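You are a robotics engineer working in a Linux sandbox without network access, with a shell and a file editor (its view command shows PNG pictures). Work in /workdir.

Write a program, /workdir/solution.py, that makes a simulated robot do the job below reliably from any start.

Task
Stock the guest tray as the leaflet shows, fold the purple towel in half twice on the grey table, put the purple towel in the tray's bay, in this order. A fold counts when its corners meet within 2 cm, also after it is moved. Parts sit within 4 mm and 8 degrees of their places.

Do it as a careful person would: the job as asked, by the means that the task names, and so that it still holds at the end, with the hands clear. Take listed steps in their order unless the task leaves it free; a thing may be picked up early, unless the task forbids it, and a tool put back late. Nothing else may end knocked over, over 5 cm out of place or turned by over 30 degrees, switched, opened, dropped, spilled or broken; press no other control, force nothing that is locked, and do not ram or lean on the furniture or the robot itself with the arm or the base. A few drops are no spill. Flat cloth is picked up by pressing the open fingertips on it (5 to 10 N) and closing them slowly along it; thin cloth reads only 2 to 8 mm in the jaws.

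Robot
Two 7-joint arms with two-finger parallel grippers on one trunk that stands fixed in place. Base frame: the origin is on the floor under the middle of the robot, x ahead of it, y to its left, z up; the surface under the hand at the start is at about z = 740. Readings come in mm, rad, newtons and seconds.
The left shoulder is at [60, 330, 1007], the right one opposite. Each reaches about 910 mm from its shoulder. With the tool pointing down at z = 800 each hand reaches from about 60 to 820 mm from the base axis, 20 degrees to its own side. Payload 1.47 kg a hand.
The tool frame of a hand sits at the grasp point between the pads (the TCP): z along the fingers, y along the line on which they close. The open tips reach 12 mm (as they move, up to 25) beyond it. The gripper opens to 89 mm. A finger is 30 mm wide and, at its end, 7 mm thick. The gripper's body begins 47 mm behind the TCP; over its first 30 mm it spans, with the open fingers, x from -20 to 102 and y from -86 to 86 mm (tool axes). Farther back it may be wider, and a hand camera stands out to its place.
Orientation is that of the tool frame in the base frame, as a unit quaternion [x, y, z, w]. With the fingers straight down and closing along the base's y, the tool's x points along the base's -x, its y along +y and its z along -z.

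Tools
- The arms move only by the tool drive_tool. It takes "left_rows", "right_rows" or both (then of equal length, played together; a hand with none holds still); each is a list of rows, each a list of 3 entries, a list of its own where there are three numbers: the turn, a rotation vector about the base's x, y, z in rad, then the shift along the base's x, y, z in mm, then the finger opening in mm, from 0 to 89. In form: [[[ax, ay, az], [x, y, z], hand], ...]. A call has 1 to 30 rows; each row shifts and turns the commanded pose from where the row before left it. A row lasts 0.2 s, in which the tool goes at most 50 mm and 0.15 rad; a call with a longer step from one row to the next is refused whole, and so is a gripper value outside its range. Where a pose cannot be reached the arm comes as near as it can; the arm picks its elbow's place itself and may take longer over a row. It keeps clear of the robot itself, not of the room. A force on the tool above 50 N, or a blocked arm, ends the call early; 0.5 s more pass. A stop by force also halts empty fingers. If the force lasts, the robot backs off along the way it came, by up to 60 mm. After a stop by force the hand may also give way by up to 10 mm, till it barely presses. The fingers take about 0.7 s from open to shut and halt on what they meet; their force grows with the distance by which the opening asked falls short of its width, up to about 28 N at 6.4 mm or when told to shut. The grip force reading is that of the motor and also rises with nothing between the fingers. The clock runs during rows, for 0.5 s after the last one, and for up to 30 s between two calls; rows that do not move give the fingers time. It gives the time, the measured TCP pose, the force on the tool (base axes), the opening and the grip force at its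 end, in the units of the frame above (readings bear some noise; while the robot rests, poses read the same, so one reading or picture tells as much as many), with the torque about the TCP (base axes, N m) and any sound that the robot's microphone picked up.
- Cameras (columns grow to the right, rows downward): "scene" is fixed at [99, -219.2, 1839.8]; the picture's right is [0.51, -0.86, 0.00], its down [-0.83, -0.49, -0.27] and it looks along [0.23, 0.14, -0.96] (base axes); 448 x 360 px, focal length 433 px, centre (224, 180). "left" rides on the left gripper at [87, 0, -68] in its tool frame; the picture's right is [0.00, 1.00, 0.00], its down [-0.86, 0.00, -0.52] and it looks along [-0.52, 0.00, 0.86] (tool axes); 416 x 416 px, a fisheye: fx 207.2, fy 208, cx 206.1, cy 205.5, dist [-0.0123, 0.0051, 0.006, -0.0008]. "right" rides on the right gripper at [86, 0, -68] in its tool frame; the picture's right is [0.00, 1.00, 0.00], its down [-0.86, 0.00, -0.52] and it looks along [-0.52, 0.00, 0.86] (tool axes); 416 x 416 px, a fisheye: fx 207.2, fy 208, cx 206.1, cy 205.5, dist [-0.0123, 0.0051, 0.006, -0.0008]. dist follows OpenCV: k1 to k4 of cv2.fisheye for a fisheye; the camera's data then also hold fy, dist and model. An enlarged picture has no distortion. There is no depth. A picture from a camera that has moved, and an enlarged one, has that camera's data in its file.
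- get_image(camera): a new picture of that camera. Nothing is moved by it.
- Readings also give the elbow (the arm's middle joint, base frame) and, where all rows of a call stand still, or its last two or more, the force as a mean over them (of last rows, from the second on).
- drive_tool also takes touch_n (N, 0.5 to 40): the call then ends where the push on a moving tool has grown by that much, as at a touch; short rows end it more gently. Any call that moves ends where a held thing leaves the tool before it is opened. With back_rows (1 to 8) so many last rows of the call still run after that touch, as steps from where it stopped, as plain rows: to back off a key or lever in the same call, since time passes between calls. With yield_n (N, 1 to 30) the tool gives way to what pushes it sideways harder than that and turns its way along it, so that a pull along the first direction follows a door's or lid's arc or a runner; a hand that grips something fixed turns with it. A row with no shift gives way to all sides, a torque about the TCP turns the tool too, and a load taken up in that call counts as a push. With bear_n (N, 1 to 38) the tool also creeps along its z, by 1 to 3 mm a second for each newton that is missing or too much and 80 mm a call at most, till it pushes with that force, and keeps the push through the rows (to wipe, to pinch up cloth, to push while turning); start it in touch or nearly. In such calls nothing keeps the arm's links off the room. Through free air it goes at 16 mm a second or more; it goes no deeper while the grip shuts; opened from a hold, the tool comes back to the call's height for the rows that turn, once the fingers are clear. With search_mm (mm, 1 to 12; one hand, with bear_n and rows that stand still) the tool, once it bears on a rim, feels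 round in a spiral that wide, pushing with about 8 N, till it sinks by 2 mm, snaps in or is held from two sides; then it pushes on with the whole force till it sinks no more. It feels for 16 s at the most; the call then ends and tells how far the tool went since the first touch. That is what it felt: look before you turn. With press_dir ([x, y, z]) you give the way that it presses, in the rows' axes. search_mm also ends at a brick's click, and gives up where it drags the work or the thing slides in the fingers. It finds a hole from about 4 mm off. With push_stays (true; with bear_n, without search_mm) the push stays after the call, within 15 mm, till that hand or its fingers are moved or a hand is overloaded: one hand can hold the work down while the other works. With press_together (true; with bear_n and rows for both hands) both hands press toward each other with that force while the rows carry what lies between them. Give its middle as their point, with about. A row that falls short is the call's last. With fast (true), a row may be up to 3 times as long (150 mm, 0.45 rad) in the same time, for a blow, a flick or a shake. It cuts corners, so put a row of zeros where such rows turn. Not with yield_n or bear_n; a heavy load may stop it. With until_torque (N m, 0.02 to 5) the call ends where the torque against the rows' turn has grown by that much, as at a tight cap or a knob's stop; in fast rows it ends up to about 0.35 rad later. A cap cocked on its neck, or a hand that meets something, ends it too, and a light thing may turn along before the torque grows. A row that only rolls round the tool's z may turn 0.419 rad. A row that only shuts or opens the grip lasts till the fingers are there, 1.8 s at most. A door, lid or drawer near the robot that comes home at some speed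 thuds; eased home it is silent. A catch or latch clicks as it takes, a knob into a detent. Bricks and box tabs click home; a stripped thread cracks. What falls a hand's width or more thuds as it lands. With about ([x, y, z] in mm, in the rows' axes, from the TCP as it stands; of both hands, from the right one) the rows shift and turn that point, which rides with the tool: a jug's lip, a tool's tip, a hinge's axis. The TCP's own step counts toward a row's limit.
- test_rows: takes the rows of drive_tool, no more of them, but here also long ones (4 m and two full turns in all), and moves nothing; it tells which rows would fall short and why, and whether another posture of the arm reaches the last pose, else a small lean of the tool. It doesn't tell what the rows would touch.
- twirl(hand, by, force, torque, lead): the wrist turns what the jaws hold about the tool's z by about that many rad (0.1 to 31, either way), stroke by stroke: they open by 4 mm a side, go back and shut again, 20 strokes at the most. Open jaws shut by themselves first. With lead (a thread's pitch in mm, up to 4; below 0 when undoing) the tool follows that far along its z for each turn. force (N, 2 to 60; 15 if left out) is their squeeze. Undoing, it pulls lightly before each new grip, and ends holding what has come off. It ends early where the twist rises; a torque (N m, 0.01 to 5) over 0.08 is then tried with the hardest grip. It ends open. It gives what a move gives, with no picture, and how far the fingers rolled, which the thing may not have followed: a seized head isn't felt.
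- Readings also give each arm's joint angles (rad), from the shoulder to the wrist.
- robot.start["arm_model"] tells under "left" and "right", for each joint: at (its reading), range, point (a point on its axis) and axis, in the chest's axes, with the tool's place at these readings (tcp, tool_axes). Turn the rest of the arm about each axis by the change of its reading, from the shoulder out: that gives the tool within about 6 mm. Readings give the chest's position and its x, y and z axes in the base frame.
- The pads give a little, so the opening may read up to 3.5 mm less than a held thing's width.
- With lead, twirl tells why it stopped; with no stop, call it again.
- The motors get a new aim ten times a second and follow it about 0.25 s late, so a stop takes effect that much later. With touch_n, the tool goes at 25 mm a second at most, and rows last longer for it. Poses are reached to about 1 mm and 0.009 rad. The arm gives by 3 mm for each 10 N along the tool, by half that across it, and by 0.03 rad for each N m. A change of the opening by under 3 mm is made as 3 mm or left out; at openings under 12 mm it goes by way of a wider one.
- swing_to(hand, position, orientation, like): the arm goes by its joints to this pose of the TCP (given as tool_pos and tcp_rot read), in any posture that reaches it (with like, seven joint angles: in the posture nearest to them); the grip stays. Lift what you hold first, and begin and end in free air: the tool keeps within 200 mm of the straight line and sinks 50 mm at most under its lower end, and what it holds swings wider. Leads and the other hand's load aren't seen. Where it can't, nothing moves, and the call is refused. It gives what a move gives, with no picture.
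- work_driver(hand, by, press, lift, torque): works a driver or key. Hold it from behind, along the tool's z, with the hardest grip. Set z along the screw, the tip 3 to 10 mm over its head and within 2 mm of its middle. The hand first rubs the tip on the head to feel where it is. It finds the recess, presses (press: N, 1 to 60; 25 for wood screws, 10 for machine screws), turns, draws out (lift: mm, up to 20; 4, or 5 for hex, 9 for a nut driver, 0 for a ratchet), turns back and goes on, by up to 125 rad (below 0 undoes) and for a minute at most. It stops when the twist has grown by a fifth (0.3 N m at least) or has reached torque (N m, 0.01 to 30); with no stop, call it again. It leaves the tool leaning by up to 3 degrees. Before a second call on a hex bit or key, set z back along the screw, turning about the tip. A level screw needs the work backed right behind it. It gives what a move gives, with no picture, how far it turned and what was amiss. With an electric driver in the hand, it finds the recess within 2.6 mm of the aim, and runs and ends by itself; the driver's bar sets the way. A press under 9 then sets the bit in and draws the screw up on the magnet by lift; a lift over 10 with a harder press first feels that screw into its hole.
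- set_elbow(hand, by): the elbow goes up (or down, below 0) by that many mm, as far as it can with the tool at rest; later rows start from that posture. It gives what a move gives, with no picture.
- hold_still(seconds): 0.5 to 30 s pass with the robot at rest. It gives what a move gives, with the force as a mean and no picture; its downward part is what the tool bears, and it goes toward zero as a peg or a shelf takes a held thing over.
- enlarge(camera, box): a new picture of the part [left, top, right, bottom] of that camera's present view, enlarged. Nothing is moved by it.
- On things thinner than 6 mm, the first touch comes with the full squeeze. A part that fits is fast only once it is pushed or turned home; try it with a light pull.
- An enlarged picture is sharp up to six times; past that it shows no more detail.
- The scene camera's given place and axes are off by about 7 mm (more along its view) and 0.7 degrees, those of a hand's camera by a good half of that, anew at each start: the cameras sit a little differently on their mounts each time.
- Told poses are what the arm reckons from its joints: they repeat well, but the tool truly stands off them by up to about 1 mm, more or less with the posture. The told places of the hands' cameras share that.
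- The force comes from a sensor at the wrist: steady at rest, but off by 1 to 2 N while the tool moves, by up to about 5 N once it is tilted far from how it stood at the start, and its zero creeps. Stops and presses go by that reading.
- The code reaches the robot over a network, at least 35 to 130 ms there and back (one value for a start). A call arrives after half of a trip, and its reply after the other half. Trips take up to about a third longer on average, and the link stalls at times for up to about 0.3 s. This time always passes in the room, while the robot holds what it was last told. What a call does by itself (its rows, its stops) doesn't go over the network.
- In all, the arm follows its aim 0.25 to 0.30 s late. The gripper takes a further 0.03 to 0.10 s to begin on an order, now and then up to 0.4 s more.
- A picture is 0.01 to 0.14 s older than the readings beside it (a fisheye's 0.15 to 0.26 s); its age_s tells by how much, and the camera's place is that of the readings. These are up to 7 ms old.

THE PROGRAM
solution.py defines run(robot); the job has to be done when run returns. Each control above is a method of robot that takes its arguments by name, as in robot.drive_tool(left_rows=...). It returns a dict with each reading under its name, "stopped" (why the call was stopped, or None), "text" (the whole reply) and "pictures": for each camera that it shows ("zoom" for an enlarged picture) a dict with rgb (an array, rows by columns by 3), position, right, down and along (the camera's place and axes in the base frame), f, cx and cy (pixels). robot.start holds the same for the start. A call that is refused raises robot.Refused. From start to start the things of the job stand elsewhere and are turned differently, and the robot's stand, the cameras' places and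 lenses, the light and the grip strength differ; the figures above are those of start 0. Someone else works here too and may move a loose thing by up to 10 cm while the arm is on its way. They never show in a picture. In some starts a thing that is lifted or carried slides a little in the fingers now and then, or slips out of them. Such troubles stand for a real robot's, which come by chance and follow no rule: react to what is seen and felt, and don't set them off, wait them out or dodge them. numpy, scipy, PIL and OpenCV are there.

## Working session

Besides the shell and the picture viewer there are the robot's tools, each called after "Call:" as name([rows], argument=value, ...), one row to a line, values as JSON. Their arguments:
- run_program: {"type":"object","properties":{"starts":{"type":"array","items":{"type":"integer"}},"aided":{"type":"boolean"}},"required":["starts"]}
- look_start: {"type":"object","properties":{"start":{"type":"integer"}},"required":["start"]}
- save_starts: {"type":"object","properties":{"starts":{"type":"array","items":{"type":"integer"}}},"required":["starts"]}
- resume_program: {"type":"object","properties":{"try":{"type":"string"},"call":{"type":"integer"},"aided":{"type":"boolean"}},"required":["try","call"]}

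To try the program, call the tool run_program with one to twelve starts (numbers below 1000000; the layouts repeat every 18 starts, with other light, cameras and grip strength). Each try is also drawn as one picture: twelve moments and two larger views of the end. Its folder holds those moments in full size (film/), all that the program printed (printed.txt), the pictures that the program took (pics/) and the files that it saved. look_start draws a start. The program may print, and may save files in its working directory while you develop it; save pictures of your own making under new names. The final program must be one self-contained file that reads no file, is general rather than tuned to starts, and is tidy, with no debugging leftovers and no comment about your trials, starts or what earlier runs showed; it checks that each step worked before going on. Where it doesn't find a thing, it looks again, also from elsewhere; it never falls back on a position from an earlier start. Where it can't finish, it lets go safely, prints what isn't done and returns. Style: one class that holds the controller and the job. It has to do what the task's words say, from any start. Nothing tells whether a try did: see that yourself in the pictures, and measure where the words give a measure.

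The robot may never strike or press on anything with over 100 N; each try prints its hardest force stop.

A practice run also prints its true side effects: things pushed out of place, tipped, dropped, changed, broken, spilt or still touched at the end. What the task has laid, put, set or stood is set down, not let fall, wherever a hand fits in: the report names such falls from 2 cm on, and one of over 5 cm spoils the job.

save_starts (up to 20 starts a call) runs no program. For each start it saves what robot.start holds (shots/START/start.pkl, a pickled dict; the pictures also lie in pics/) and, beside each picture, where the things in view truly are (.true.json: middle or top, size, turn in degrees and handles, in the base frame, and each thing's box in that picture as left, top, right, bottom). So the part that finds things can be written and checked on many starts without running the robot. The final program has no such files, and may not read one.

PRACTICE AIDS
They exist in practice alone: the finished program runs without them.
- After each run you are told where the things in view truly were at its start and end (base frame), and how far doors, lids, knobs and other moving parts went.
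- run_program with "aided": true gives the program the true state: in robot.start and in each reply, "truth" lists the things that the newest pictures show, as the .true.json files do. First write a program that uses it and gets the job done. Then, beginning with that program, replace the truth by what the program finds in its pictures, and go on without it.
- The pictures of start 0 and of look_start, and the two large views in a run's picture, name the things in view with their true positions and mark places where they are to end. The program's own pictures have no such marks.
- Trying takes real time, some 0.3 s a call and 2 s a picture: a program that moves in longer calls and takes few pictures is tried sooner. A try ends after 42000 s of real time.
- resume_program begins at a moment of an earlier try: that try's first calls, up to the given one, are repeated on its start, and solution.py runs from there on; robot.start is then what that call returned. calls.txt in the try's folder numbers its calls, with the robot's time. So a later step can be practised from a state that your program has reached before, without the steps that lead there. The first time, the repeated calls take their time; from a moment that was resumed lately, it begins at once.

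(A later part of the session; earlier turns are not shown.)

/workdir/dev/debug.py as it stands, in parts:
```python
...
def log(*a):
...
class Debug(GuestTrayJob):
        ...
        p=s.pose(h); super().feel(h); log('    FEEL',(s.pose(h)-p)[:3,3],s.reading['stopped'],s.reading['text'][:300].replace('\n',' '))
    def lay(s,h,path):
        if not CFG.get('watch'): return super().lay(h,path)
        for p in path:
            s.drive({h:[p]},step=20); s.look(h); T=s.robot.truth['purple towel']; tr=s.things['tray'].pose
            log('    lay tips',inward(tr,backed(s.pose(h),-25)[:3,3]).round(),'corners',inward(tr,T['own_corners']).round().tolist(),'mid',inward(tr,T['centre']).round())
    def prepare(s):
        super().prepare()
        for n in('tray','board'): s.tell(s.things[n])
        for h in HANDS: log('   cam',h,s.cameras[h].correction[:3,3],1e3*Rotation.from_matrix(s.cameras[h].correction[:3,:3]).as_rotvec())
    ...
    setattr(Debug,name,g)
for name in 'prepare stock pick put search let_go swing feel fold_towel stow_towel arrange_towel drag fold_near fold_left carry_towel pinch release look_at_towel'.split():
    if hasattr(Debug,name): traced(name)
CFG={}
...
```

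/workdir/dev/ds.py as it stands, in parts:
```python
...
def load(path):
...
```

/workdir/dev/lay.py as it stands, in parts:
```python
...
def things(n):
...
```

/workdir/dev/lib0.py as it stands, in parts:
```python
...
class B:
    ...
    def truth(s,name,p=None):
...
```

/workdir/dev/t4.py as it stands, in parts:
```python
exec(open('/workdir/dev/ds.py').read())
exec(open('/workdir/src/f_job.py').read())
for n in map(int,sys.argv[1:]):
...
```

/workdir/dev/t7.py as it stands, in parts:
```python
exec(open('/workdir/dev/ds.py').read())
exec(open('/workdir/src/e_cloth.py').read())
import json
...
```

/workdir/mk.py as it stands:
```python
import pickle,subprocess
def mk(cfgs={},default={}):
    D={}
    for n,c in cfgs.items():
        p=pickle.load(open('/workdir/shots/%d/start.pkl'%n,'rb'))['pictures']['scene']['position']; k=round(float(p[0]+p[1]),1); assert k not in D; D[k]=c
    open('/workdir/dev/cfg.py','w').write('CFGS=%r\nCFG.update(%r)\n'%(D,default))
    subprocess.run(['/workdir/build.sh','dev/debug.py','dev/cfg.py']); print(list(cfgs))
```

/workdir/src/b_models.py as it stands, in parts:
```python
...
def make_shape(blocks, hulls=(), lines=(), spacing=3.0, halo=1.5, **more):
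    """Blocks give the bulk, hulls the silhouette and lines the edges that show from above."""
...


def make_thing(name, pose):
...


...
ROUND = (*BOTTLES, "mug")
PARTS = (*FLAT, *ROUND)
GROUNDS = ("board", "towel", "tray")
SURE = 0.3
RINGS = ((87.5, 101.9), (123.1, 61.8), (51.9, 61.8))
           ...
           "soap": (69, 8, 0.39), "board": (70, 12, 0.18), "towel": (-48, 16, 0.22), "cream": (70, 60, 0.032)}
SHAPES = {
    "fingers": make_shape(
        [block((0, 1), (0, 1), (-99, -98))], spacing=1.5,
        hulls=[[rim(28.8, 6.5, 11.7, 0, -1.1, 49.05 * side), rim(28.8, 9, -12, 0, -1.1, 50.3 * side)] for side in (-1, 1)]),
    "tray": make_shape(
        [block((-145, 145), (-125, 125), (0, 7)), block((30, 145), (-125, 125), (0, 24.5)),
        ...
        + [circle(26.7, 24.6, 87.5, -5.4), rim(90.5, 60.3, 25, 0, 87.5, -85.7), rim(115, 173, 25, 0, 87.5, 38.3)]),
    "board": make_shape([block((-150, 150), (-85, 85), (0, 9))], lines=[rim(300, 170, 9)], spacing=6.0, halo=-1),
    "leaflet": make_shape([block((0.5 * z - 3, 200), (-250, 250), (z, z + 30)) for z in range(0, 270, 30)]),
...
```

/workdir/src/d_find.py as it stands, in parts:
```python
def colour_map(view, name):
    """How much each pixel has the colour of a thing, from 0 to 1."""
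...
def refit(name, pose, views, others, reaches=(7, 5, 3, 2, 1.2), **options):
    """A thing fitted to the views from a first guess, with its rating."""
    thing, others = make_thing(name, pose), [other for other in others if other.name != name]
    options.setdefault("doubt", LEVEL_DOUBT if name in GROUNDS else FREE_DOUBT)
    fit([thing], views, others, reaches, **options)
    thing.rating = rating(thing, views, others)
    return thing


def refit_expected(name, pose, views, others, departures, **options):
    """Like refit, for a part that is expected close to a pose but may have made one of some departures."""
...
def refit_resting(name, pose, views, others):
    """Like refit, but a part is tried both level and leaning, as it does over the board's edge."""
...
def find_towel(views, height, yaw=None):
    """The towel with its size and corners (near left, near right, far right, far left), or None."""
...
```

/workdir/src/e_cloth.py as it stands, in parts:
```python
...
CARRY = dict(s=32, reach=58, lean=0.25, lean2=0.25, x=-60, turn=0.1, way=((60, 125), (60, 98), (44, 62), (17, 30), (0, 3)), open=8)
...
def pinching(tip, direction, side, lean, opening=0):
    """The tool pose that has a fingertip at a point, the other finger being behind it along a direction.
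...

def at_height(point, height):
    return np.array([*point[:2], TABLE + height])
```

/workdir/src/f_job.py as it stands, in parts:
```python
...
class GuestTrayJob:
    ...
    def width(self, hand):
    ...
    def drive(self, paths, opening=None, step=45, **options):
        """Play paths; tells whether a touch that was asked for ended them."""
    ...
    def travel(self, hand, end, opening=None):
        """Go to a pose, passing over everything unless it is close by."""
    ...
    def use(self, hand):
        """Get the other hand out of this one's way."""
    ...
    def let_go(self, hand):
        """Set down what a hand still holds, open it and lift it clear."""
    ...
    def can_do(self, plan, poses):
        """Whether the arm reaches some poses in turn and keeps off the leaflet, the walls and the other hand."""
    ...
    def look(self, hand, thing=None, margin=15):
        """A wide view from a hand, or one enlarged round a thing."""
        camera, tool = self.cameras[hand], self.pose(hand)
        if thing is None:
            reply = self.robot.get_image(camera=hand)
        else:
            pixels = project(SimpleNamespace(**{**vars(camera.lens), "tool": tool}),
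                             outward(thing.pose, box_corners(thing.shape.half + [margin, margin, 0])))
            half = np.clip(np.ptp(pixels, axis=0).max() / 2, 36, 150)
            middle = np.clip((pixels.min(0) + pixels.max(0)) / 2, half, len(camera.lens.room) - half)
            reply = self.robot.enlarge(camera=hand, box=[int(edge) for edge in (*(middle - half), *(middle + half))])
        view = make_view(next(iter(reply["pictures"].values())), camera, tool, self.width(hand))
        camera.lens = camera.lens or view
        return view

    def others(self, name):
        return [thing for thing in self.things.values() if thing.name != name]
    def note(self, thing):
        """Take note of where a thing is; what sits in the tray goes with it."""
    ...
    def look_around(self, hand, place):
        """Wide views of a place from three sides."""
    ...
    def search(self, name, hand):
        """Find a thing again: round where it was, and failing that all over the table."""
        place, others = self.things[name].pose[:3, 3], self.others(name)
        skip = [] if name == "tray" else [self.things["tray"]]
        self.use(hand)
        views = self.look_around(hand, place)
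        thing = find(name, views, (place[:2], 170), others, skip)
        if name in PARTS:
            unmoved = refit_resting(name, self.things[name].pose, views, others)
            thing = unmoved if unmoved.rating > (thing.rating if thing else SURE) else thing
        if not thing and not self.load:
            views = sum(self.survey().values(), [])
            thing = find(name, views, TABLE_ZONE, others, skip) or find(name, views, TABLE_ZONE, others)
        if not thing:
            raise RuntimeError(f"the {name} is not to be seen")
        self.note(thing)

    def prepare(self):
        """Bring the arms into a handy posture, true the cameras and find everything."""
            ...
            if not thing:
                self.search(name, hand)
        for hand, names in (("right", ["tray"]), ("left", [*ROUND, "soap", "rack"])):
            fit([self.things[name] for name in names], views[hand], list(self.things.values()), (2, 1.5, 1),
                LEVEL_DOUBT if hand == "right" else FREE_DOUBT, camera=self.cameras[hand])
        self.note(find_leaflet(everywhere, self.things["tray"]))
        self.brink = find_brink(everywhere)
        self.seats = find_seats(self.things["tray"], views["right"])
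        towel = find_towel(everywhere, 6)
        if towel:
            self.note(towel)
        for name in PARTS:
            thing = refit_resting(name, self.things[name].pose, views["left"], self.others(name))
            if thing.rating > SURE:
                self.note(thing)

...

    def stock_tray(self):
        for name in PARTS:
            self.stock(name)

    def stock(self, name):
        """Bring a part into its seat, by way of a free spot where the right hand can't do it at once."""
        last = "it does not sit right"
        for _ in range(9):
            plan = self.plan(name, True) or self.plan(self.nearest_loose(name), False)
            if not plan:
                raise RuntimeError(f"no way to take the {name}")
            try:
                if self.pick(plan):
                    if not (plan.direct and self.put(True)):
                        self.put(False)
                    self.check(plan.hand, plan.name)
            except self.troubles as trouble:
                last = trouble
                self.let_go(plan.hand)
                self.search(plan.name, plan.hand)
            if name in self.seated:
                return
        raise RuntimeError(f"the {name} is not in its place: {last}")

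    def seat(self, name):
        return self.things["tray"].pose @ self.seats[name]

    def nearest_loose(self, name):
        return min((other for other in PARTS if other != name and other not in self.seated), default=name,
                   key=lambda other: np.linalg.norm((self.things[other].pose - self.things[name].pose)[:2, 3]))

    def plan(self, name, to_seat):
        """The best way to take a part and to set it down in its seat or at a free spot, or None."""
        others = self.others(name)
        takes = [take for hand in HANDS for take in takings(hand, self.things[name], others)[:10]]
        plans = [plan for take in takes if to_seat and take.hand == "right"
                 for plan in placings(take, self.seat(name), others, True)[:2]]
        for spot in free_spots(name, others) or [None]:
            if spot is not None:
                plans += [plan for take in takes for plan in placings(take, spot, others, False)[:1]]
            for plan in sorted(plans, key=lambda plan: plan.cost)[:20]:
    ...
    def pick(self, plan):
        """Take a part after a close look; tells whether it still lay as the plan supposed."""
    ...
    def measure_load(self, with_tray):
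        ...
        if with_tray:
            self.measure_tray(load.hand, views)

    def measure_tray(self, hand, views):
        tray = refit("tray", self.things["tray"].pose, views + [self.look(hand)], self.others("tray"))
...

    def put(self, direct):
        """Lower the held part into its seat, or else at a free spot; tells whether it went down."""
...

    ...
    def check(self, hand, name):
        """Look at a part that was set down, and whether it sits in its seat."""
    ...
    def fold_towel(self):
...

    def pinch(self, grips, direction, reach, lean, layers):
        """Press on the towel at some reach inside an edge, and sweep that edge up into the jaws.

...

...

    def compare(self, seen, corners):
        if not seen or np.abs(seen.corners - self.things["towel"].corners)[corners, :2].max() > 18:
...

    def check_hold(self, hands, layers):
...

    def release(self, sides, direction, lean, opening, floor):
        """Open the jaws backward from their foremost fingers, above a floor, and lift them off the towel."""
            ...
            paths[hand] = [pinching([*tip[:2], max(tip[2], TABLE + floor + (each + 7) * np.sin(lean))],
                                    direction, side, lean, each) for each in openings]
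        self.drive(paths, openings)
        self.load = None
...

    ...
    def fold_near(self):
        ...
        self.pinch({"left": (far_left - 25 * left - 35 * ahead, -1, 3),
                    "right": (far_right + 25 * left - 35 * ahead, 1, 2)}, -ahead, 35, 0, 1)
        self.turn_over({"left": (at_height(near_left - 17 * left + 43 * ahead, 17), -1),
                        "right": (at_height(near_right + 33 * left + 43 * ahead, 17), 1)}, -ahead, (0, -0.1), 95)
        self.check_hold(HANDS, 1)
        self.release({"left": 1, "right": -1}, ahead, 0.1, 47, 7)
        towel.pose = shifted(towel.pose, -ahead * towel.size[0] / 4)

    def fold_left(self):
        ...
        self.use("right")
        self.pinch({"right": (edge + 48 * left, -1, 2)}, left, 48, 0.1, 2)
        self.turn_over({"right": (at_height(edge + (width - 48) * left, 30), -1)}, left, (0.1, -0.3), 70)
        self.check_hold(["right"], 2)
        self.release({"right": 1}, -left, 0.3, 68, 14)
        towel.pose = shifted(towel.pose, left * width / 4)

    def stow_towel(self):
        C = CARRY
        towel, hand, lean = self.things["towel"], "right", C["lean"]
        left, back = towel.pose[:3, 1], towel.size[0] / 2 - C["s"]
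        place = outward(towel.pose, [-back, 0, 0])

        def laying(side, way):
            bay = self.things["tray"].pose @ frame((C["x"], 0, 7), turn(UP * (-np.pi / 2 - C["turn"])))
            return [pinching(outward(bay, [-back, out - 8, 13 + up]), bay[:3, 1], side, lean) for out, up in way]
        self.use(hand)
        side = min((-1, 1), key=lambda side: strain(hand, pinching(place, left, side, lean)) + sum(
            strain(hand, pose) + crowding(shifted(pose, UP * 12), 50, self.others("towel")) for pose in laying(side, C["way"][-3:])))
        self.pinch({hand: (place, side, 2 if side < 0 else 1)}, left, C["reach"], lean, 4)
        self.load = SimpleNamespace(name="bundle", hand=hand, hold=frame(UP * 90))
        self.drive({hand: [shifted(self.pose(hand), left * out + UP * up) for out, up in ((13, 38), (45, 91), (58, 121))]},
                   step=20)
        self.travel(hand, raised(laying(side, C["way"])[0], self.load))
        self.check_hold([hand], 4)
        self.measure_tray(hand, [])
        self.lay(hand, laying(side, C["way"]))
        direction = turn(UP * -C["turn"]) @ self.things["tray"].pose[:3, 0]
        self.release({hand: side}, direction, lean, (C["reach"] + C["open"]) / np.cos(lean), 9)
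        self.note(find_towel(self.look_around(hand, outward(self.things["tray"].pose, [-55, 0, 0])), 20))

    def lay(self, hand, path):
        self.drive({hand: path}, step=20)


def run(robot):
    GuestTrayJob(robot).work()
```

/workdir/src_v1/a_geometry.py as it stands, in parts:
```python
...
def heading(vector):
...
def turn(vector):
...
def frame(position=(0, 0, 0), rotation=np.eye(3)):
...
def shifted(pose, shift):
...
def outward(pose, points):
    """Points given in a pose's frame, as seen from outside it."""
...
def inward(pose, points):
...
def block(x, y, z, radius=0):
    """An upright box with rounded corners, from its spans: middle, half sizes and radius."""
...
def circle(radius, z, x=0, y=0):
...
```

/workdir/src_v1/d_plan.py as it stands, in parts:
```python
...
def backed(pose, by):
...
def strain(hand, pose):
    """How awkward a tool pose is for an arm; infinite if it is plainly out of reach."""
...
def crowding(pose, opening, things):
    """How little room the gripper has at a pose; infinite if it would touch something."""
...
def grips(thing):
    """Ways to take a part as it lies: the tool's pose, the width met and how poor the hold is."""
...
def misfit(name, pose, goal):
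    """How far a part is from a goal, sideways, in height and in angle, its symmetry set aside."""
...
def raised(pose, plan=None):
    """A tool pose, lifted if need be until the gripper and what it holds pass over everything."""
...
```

```bash
cd /workdir; rm -rf src_v2; cp -r src src_v2; python3 - <<'E'
import re
def sub(p,a,b,n=1):
    s=open(p).read(); assert s.count(a)>=1,(p,a); open(p,'w').write(s.replace(a,b) if n==0 else s.replace(a,b,n))
p='src/b_models.py'
sub(p,'''SHAPES = {
''','''TRAY_BLOCKS = [block((-145, 145), (-125, 125), (0, 7)), block((30, 145), (-125, 125), (0, 24.5)),
               block((-145, -139), (-125, 125), (0, 24.5)), block((-145, 30), (119, 125), (0, 24.5)),
               block((-145, 30), (-125, -119), (0, 24.5))]
DECK_LINES = [circle(26.7, 24.6, 87.5, -5.4), rim(90.5, 60.3, 25, 0, 87.5, -85.7), rim(115, 173, 25, 0, 87.5, 38.3),
              *(circle(radius, 25.25, *ring) for ring in RINGS for radius in (20.7, 15.5))]
SHAPES = {
''')
s=open(p).read(); i=s.index('    "tray": make_shape('); j=s.index('    "board": make_shape')
s=s[:i]+'''    "tray": make_shape(TRAY_BLOCKS, [[rim(290, 250, 1), rim(290, 250, 24.5)]], DECK_LINES, halo=-1),
    "deck": make_shape(TRAY_BLOCKS, lines=DECK_LINES),
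'''+s[j:]; open(p,'w').write(s)
sub('src/d_find.py','LEVEL_DOUBT if name in GROUNDS else FREE_DOUBT','FREE_DOUBT if name in PARTS else LEVEL_DOUBT')
p='src/e_cloth.py'
s=open(p).read(); s=re.sub(r'CARRY = .*\n','CARRY = dict(s=32, reach=62, leans=(0.2, 0.55), x=-118, turn=0.15, way=((46, 120), (46, 70), (36, 50), (18, 27), (0, 3)), open=4)\n',s)
s=s.replace('''def at_height(''','''def scooping(openings, leans):
    """Leans for some openings that keep both fingertips as high as they are at the widest, up to a limit."""
    return np.arcsin(np.minimum(np.sin(leans[0]) * max(openings) / np.array(openings), np.sin(leans[1])))


def at_height(''')
open(p,'w').write(s)
p='src/f_job.py'
sub(p,'''        camera.lens = camera.lens or view
''','''        camera.lens = camera.lens or view
        if self.load and self.load.name == "bundle":
            view.room *= cv2.dilate(colour_map(view, "towel"), np.ones((9, 9))) < 0.5
''')
sub(p,'''        if name in PARTS:
            unmoved = refit_resting(name, self.things[name].pose, views, others)
            thing = unmoved if unmoved.rating > (thing.rating if thing else SURE) else thing
''','''        unmoved = (refit_resting if name in PARTS else refit)(name, self.things[name].pose, views, others)
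        thing = unmoved if unmoved.rating > (thing.rating if thing else SURE) else thing
''')
sub(p,'''        towel = find_towel(everywhere, 6)
        if towel:
            self.note(towel)
''','''        self.note(find_towel(everywhere, 6) or make_thing("towel", frame([*TABLE_ZONE[0], TABLE])))
''')
s=open(p).read()
i=s.index('    def stock_tray(self):'); j=s.index('    def seat(self, name):')
s=s[:i]+'''    def stock_tray(self):
        for _ in range(3):
            for name in PARTS:
                self.stock(name)
            self.inspect()
            if self.seated == set(PARTS):
                return
        raise RuntimeError(f"out of place: {', '.join(set(PARTS) - self.seated)}")

    def stock(self, name):
        """Bring a part into its seat, by way of a free spot where the right hand can't do it at once."""
        last, hand, moving = "it does not sit right", "right", name
        for _ in range(9):
            if name in self.seated:
                return
            try:
                plan = self.plan(name, True) or self.plan(self.nearest_loose(name), False)
                if not plan:
                    raise RuntimeError("no way to take it")
                hand, moving = plan.hand, plan.name
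                if self.pick(plan):
                    if not (plan.direct and self.put(True)):
                        self.put(False)
                    self.check(hand, moving)
            except self.troubles as trouble:
                last = trouble
                self.let_go(hand)
                self.search(moving, hand)
        if name not in self.seated:
            raise RuntimeError(f"the {name} is not in its place: {last}")

    def inspect(self):
        """Look at the stocked tray from three sides, strike off what has left its seat and give the views."""
        self.use("right")
        views = self.look_around("right", self.things["tray"].pose[:3, 3])
        tray = refit("tray", self.things["tray"].pose, views, self.others("tray"))
        if tray.rating > SURE:
            self.note(tray)
        for name in ("soap", *ROUND):
            thing = refit_expected(name, self.seat(name), views, self.others(name), [np.eye(4)])
            if thing.rating < SURE or (misfit(name, thing.pose, self.seat(name)) > (4.5, 7, 0.16)).any():
                self.seated.discard(name)
        for name in set(PARTS) - self.seated:
            self.search(name, "right")
        return views

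'''+s[j:]
i=s.index('    def measure_tray(self'); j=s.index('    def put(self')
s=s[:i]+'''    def measure_tray(self, hand, outline, views):
        """See from here where the tray is; if that is in doubt, look from elsewhere too."""
        here, views = self.pose(hand), views + [self.look(hand)]
        seen = refit(outline, self.things["tray"].pose, views, self.others("tray"))
        if seen.rating < 0.5:
            self.search("tray", hand)
            self.travel(hand, here)
            seen = refit(outline, self.things["tray"].pose, views, self.others("tray"))
        if seen.rating > SURE:
            self.note(SimpleNamespace(**{**vars(self.things["tray"]), "pose": seen.pose, "rating": seen.rating}))

'''+s[j:]
s=s.replace('self.measure_tray(load.hand, views)','self.measure_tray(load.hand, "deck", views)')
i=s.index('    def pinch(self'); j=s.index('    def compare(self')
s=s[:i]+'''    def pinch(self, grips, direction, reach, leans, layers):
        """Press on the towel at some reach inside an edge, and sweep that edge up into the jaws.

        grips gives for each hand its place, its camera's side and the corner that this camera checks.
        """
        towel, opening = self.things["towel"], (reach + 10) / np.cos(leans[0])
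        height = max({1: 9, 2: 17, 4: 32}[layers], 6 + opening * np.sin(leans[0]))
        openings = [opening] * 6 + [*np.linspace(opening, 5 + 3 * layers, 9)]
        paths = {hand: [pinching(at_height(place, height), direction, side, lean, each)
                        for lean, each in zip(scooping(openings, leans), openings)]
                 for hand, (place, side, _) in grips.items()}
        for hand, path in paths.items():
            self.travel(hand, shifted(path[0], UP * 50), opening)
        self.drive({hand: path[:2] for hand, path in paths.items()}, step=20)
        seen = find_towel([self.look(hand) for hand in grips], 2 + 3 * layers, heading(towel.pose[:3, 0]))
        self.compare(seen, [corner for *_, corner in grips.values()])
        self.drive({hand: path + path[-1:] * 2 for hand, path in paths.items()}, openings + [0, 0], bear_n=7)
        self.check_hold(grips, layers)

'''+s[j:]
s=s.replace('''    def release(self, sides, direction, lean, opening, floor):''','''    def release(self, sides, direction, leans, opening, floor):''')
s=s.replace('''                                    direction, side, lean, each) for each in openings]''','''                                    direction, side, lean, each)
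                           for lean, each in zip(scooping(openings, leans), openings)]''')
s=s.replace('-ahead, 35, 0, 1)','-ahead, 35, (0, 0), 1)').replace('ahead, 0.1, 47, 7)','ahead, (0.1, 0.1), 47, 7)')
s=s.replace('left, 48, 0.1, 2)','left, 48, (0.1, 0.1), 2)').replace('-left, 0.3, 68, 14)','-left, (0.3, 0.3), 68, 14)')
s=s.replace('near_left - 17 * left','near_left - 15 * left').replace('near_right + 33 * left','near_right + 35 * left')
i=s.index('    def stow_towel(self'); j=s.index('    def lay(self')
s=s[:i]+'''    def stow_towel(self):
        last = "it does not lie in the bay"
        for _ in range(3):
            try:
                self.carry_towel()
            except self.troubles as trouble:
                last = trouble
                self.let_go("right")
            towel = find_towel(self.inspect(), 22)
            if towel:
                self.note(towel)
            if towel and (np.abs(inward(self.things["tray"].pose, towel.pose[:3, 3]) - BAY)[:2] < (30, 40)).all():
                return self.stock_tray() if self.seated != set(PARTS) else None
            self.fold_towel()
        raise RuntimeError(f"the towel is not stowed: {last}")

    def carry_towel(self):
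        """Take the folded towel by its spine and lay it in the bay, its open edge first."""
        C = CARRY
        towel, hand, reach = self.things["towel"], "right", C["reach"]
        left, back = towel.pose[:3, 1], towel.size[0] / 2 - C["s"]
        place = outward(towel.pose, [-back, reach - 58, 0])
        self.use(hand)

        def laying(side, lean):
            bay = self.things["tray"].pose @ frame((C["x"] + 62, 0, 7), turn(UP * (-np.pi / 2 - C["turn"])))
            return [pinching(outward(bay, [-back, out * (122 - reach) / 60 + reach - 66, 13 + up * (144 - reach) / 82]), bay[:3, 1], side, lean)
                    for out, up in C["way"]]

        def cost(side, lean):
            return strain(hand, pinching(place, left, side, lean)) - 12 * lean + np.mean(
                [strain(hand, pose) + crowding(shifted(pose, UP * 12), 50, self.others("towel"))
                 for pose in laying(side, lean)])
        options = sorted(product((-1, 1), (C["leans"][1], 0.3)), key=lambda option: cost(*option))
        side, lean = next((option for option in options if self.can_do(
            SimpleNamespace(name="bundle", hand=hand, hold=frame()),
            [pinching(at_height(place, 20), left, *option), *laying(*option)[::4]])), options[0])
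        leans = C["leans"][0], lean
        self.chosen(side, lean, [cost(*option) for option in options])
        self.pinch({hand: (place, side, 2 if side < 0 else 1)}, left, reach, leans, 4)
        self.load = SimpleNamespace(name="bundle", hand=hand, hold=frame(UP * 90))
        self.lay(hand, [shifted(self.pose(hand), left * out + UP * up) for out, up in ((16, 27), (34, 55), (44, 120))])
        self.travel(hand, raised(laying(side, lean)[0], self.load))
        self.check_hold([hand], 4)
        self.measure_tray(hand, "tray", [])
        self.lay(hand, laying(side, lean))
        direction = turn(UP * -C["turn"]) @ self.things["tray"].pose[:3, 0]
        self.release({hand: side}, direction, leans, (reach + C["open"]) / np.cos(leans[0]), 8)

    def chosen(self, *_):
        pass

'''+s[j:]
open(p,'w').write(s)
sub('src/b_models.py','SLATS =','BAY = (-54.5, 0, 7)\nSLATS =')

p='dev/debug.py'
s=open(p).read()
i=s.index('    def lay(s,h,path):'); j=s.index('    def prepare(s):')
s=s[:i]+'''    def chosen(s,*a): log('    chosen',a[:2],np.array(a[2]))
    def lay(s,h,path):
        if not CFG.get('watch'): return super().lay(h,path)
        bay=len(path)>3; tr=s.things['tray'].pose if bay else s.things['towel'].pose@frame(rotation=turn(UP*np.pi/2))
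        for p in [None]*(not bay)+path:
            if p is not None: s.drive({h:[p]},step=20)
            s.look(h); T=s.robot.truth['purple towel']; t=inward(tr,backed(s.pose(h),-25)[:3,3]); c=inward(tr,T['own_corners'])[[0,3,2,1]]
            log('    lay' if bay else '    lift','w%.0f tips %4d%4d%4d |'%(s.width(h),*t),' |'.join('%4d%4d%4d'%tuple(x.round()) for x in c),'| mid',inward(tr,T['centre']).round())
    def inspect(s):
        if CFG.get('towel'): s.seated=set(PARTS); return s.look_around('right',s.things['tray'].pose[:3,3])
        v=super().inspect()
        for n in('soap',*ROUND):
            t=refit_expected(n,s.seat(n),v,s.others(n),[np.eye(4)]); log('    inspect',n,'r%.2f'%t.rating,misfit(n,t.pose,s.seat(n))*[1,1,57.3])
        return v
'''+s[j:]
s=s.replace("drag fold_near","inspect fold_near")
open(p,'w').write(s)
E
grep -n "reach - 58\|BAY" src/*.py | head; sed -n '/def plan/,/def pick/p' src/f_job.py
```

```text
src/b_models.py:24:BAY = (-54.5, 0, 7)
src/f_job.py:570:            if towel and (np.abs(inward(self.things["tray"].pose, towel.pose[:3, 3]) - BAY)[:2] < (30, 40)).all():
src/f_job.py:580:        place = outward(towel.pose, [-back, reach - 58, 0])
    def plan(self, name, to_seat):
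        """The best way to take a part and to set it down in its seat or at a free spot, or None."""
        others = self.others(name)
        takes = [take for hand in HANDS for take in takings(hand, self.things[name], others)[:10]]
        plans = [plan for take in takes if to_seat and take.hand == "right"
                 for plan in placings(take, self.seat(name), others, True)[:2]]
        for spot in free_spots(name, others) or [None]:
            if spot is not None:
                plans += [plan for take in takes for plan in placings(take, spot, others, False)[:1]]
            for plan in sorted(plans, key=lambda plan: plan.cost)[:20]:
                self.use(plan.hand)
                if self.can_do(plan, [plan.take, plan.put]):
                    return plan
            plans = []
        return None

    def pick(self, plan):
```

```bash
cd /workdir; sed -i 's/place = outward(towel.pose, \[-back, reach - 58, 0\])/place = outward(towel.pose, [-back, reach - towel.size[1] \/ 2, 0])/' src/f_job.py; sed -i 's/reach=62, leans=(0.2, 0.55), x=-118/reach=65, leans=(0.2, 0.55), x=-127/' src/e_cloth.py
python3 - <<'E'
from mk import mk
A=dict(); B=dict(reach=73); C=dict(leans=(0.2,0.4)); D=dict(s=43)
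cf={}
for n,c in zip((2,10,17, 3,11,16, 12,13,1, 15,14,8),[A]*3+[B]*3+[C]*3+[D]*3): cf[n]=dict(towel=1,watch=1,carry=c)
mk(cf)
E
python3 -m pyflakes solution.py | head
```

```text
1659 solution.py
[2, 10, 17, 3, 11, 16, 12, 13, 1, 15, 14, 8]
python3.13: No module named pyflakes
```

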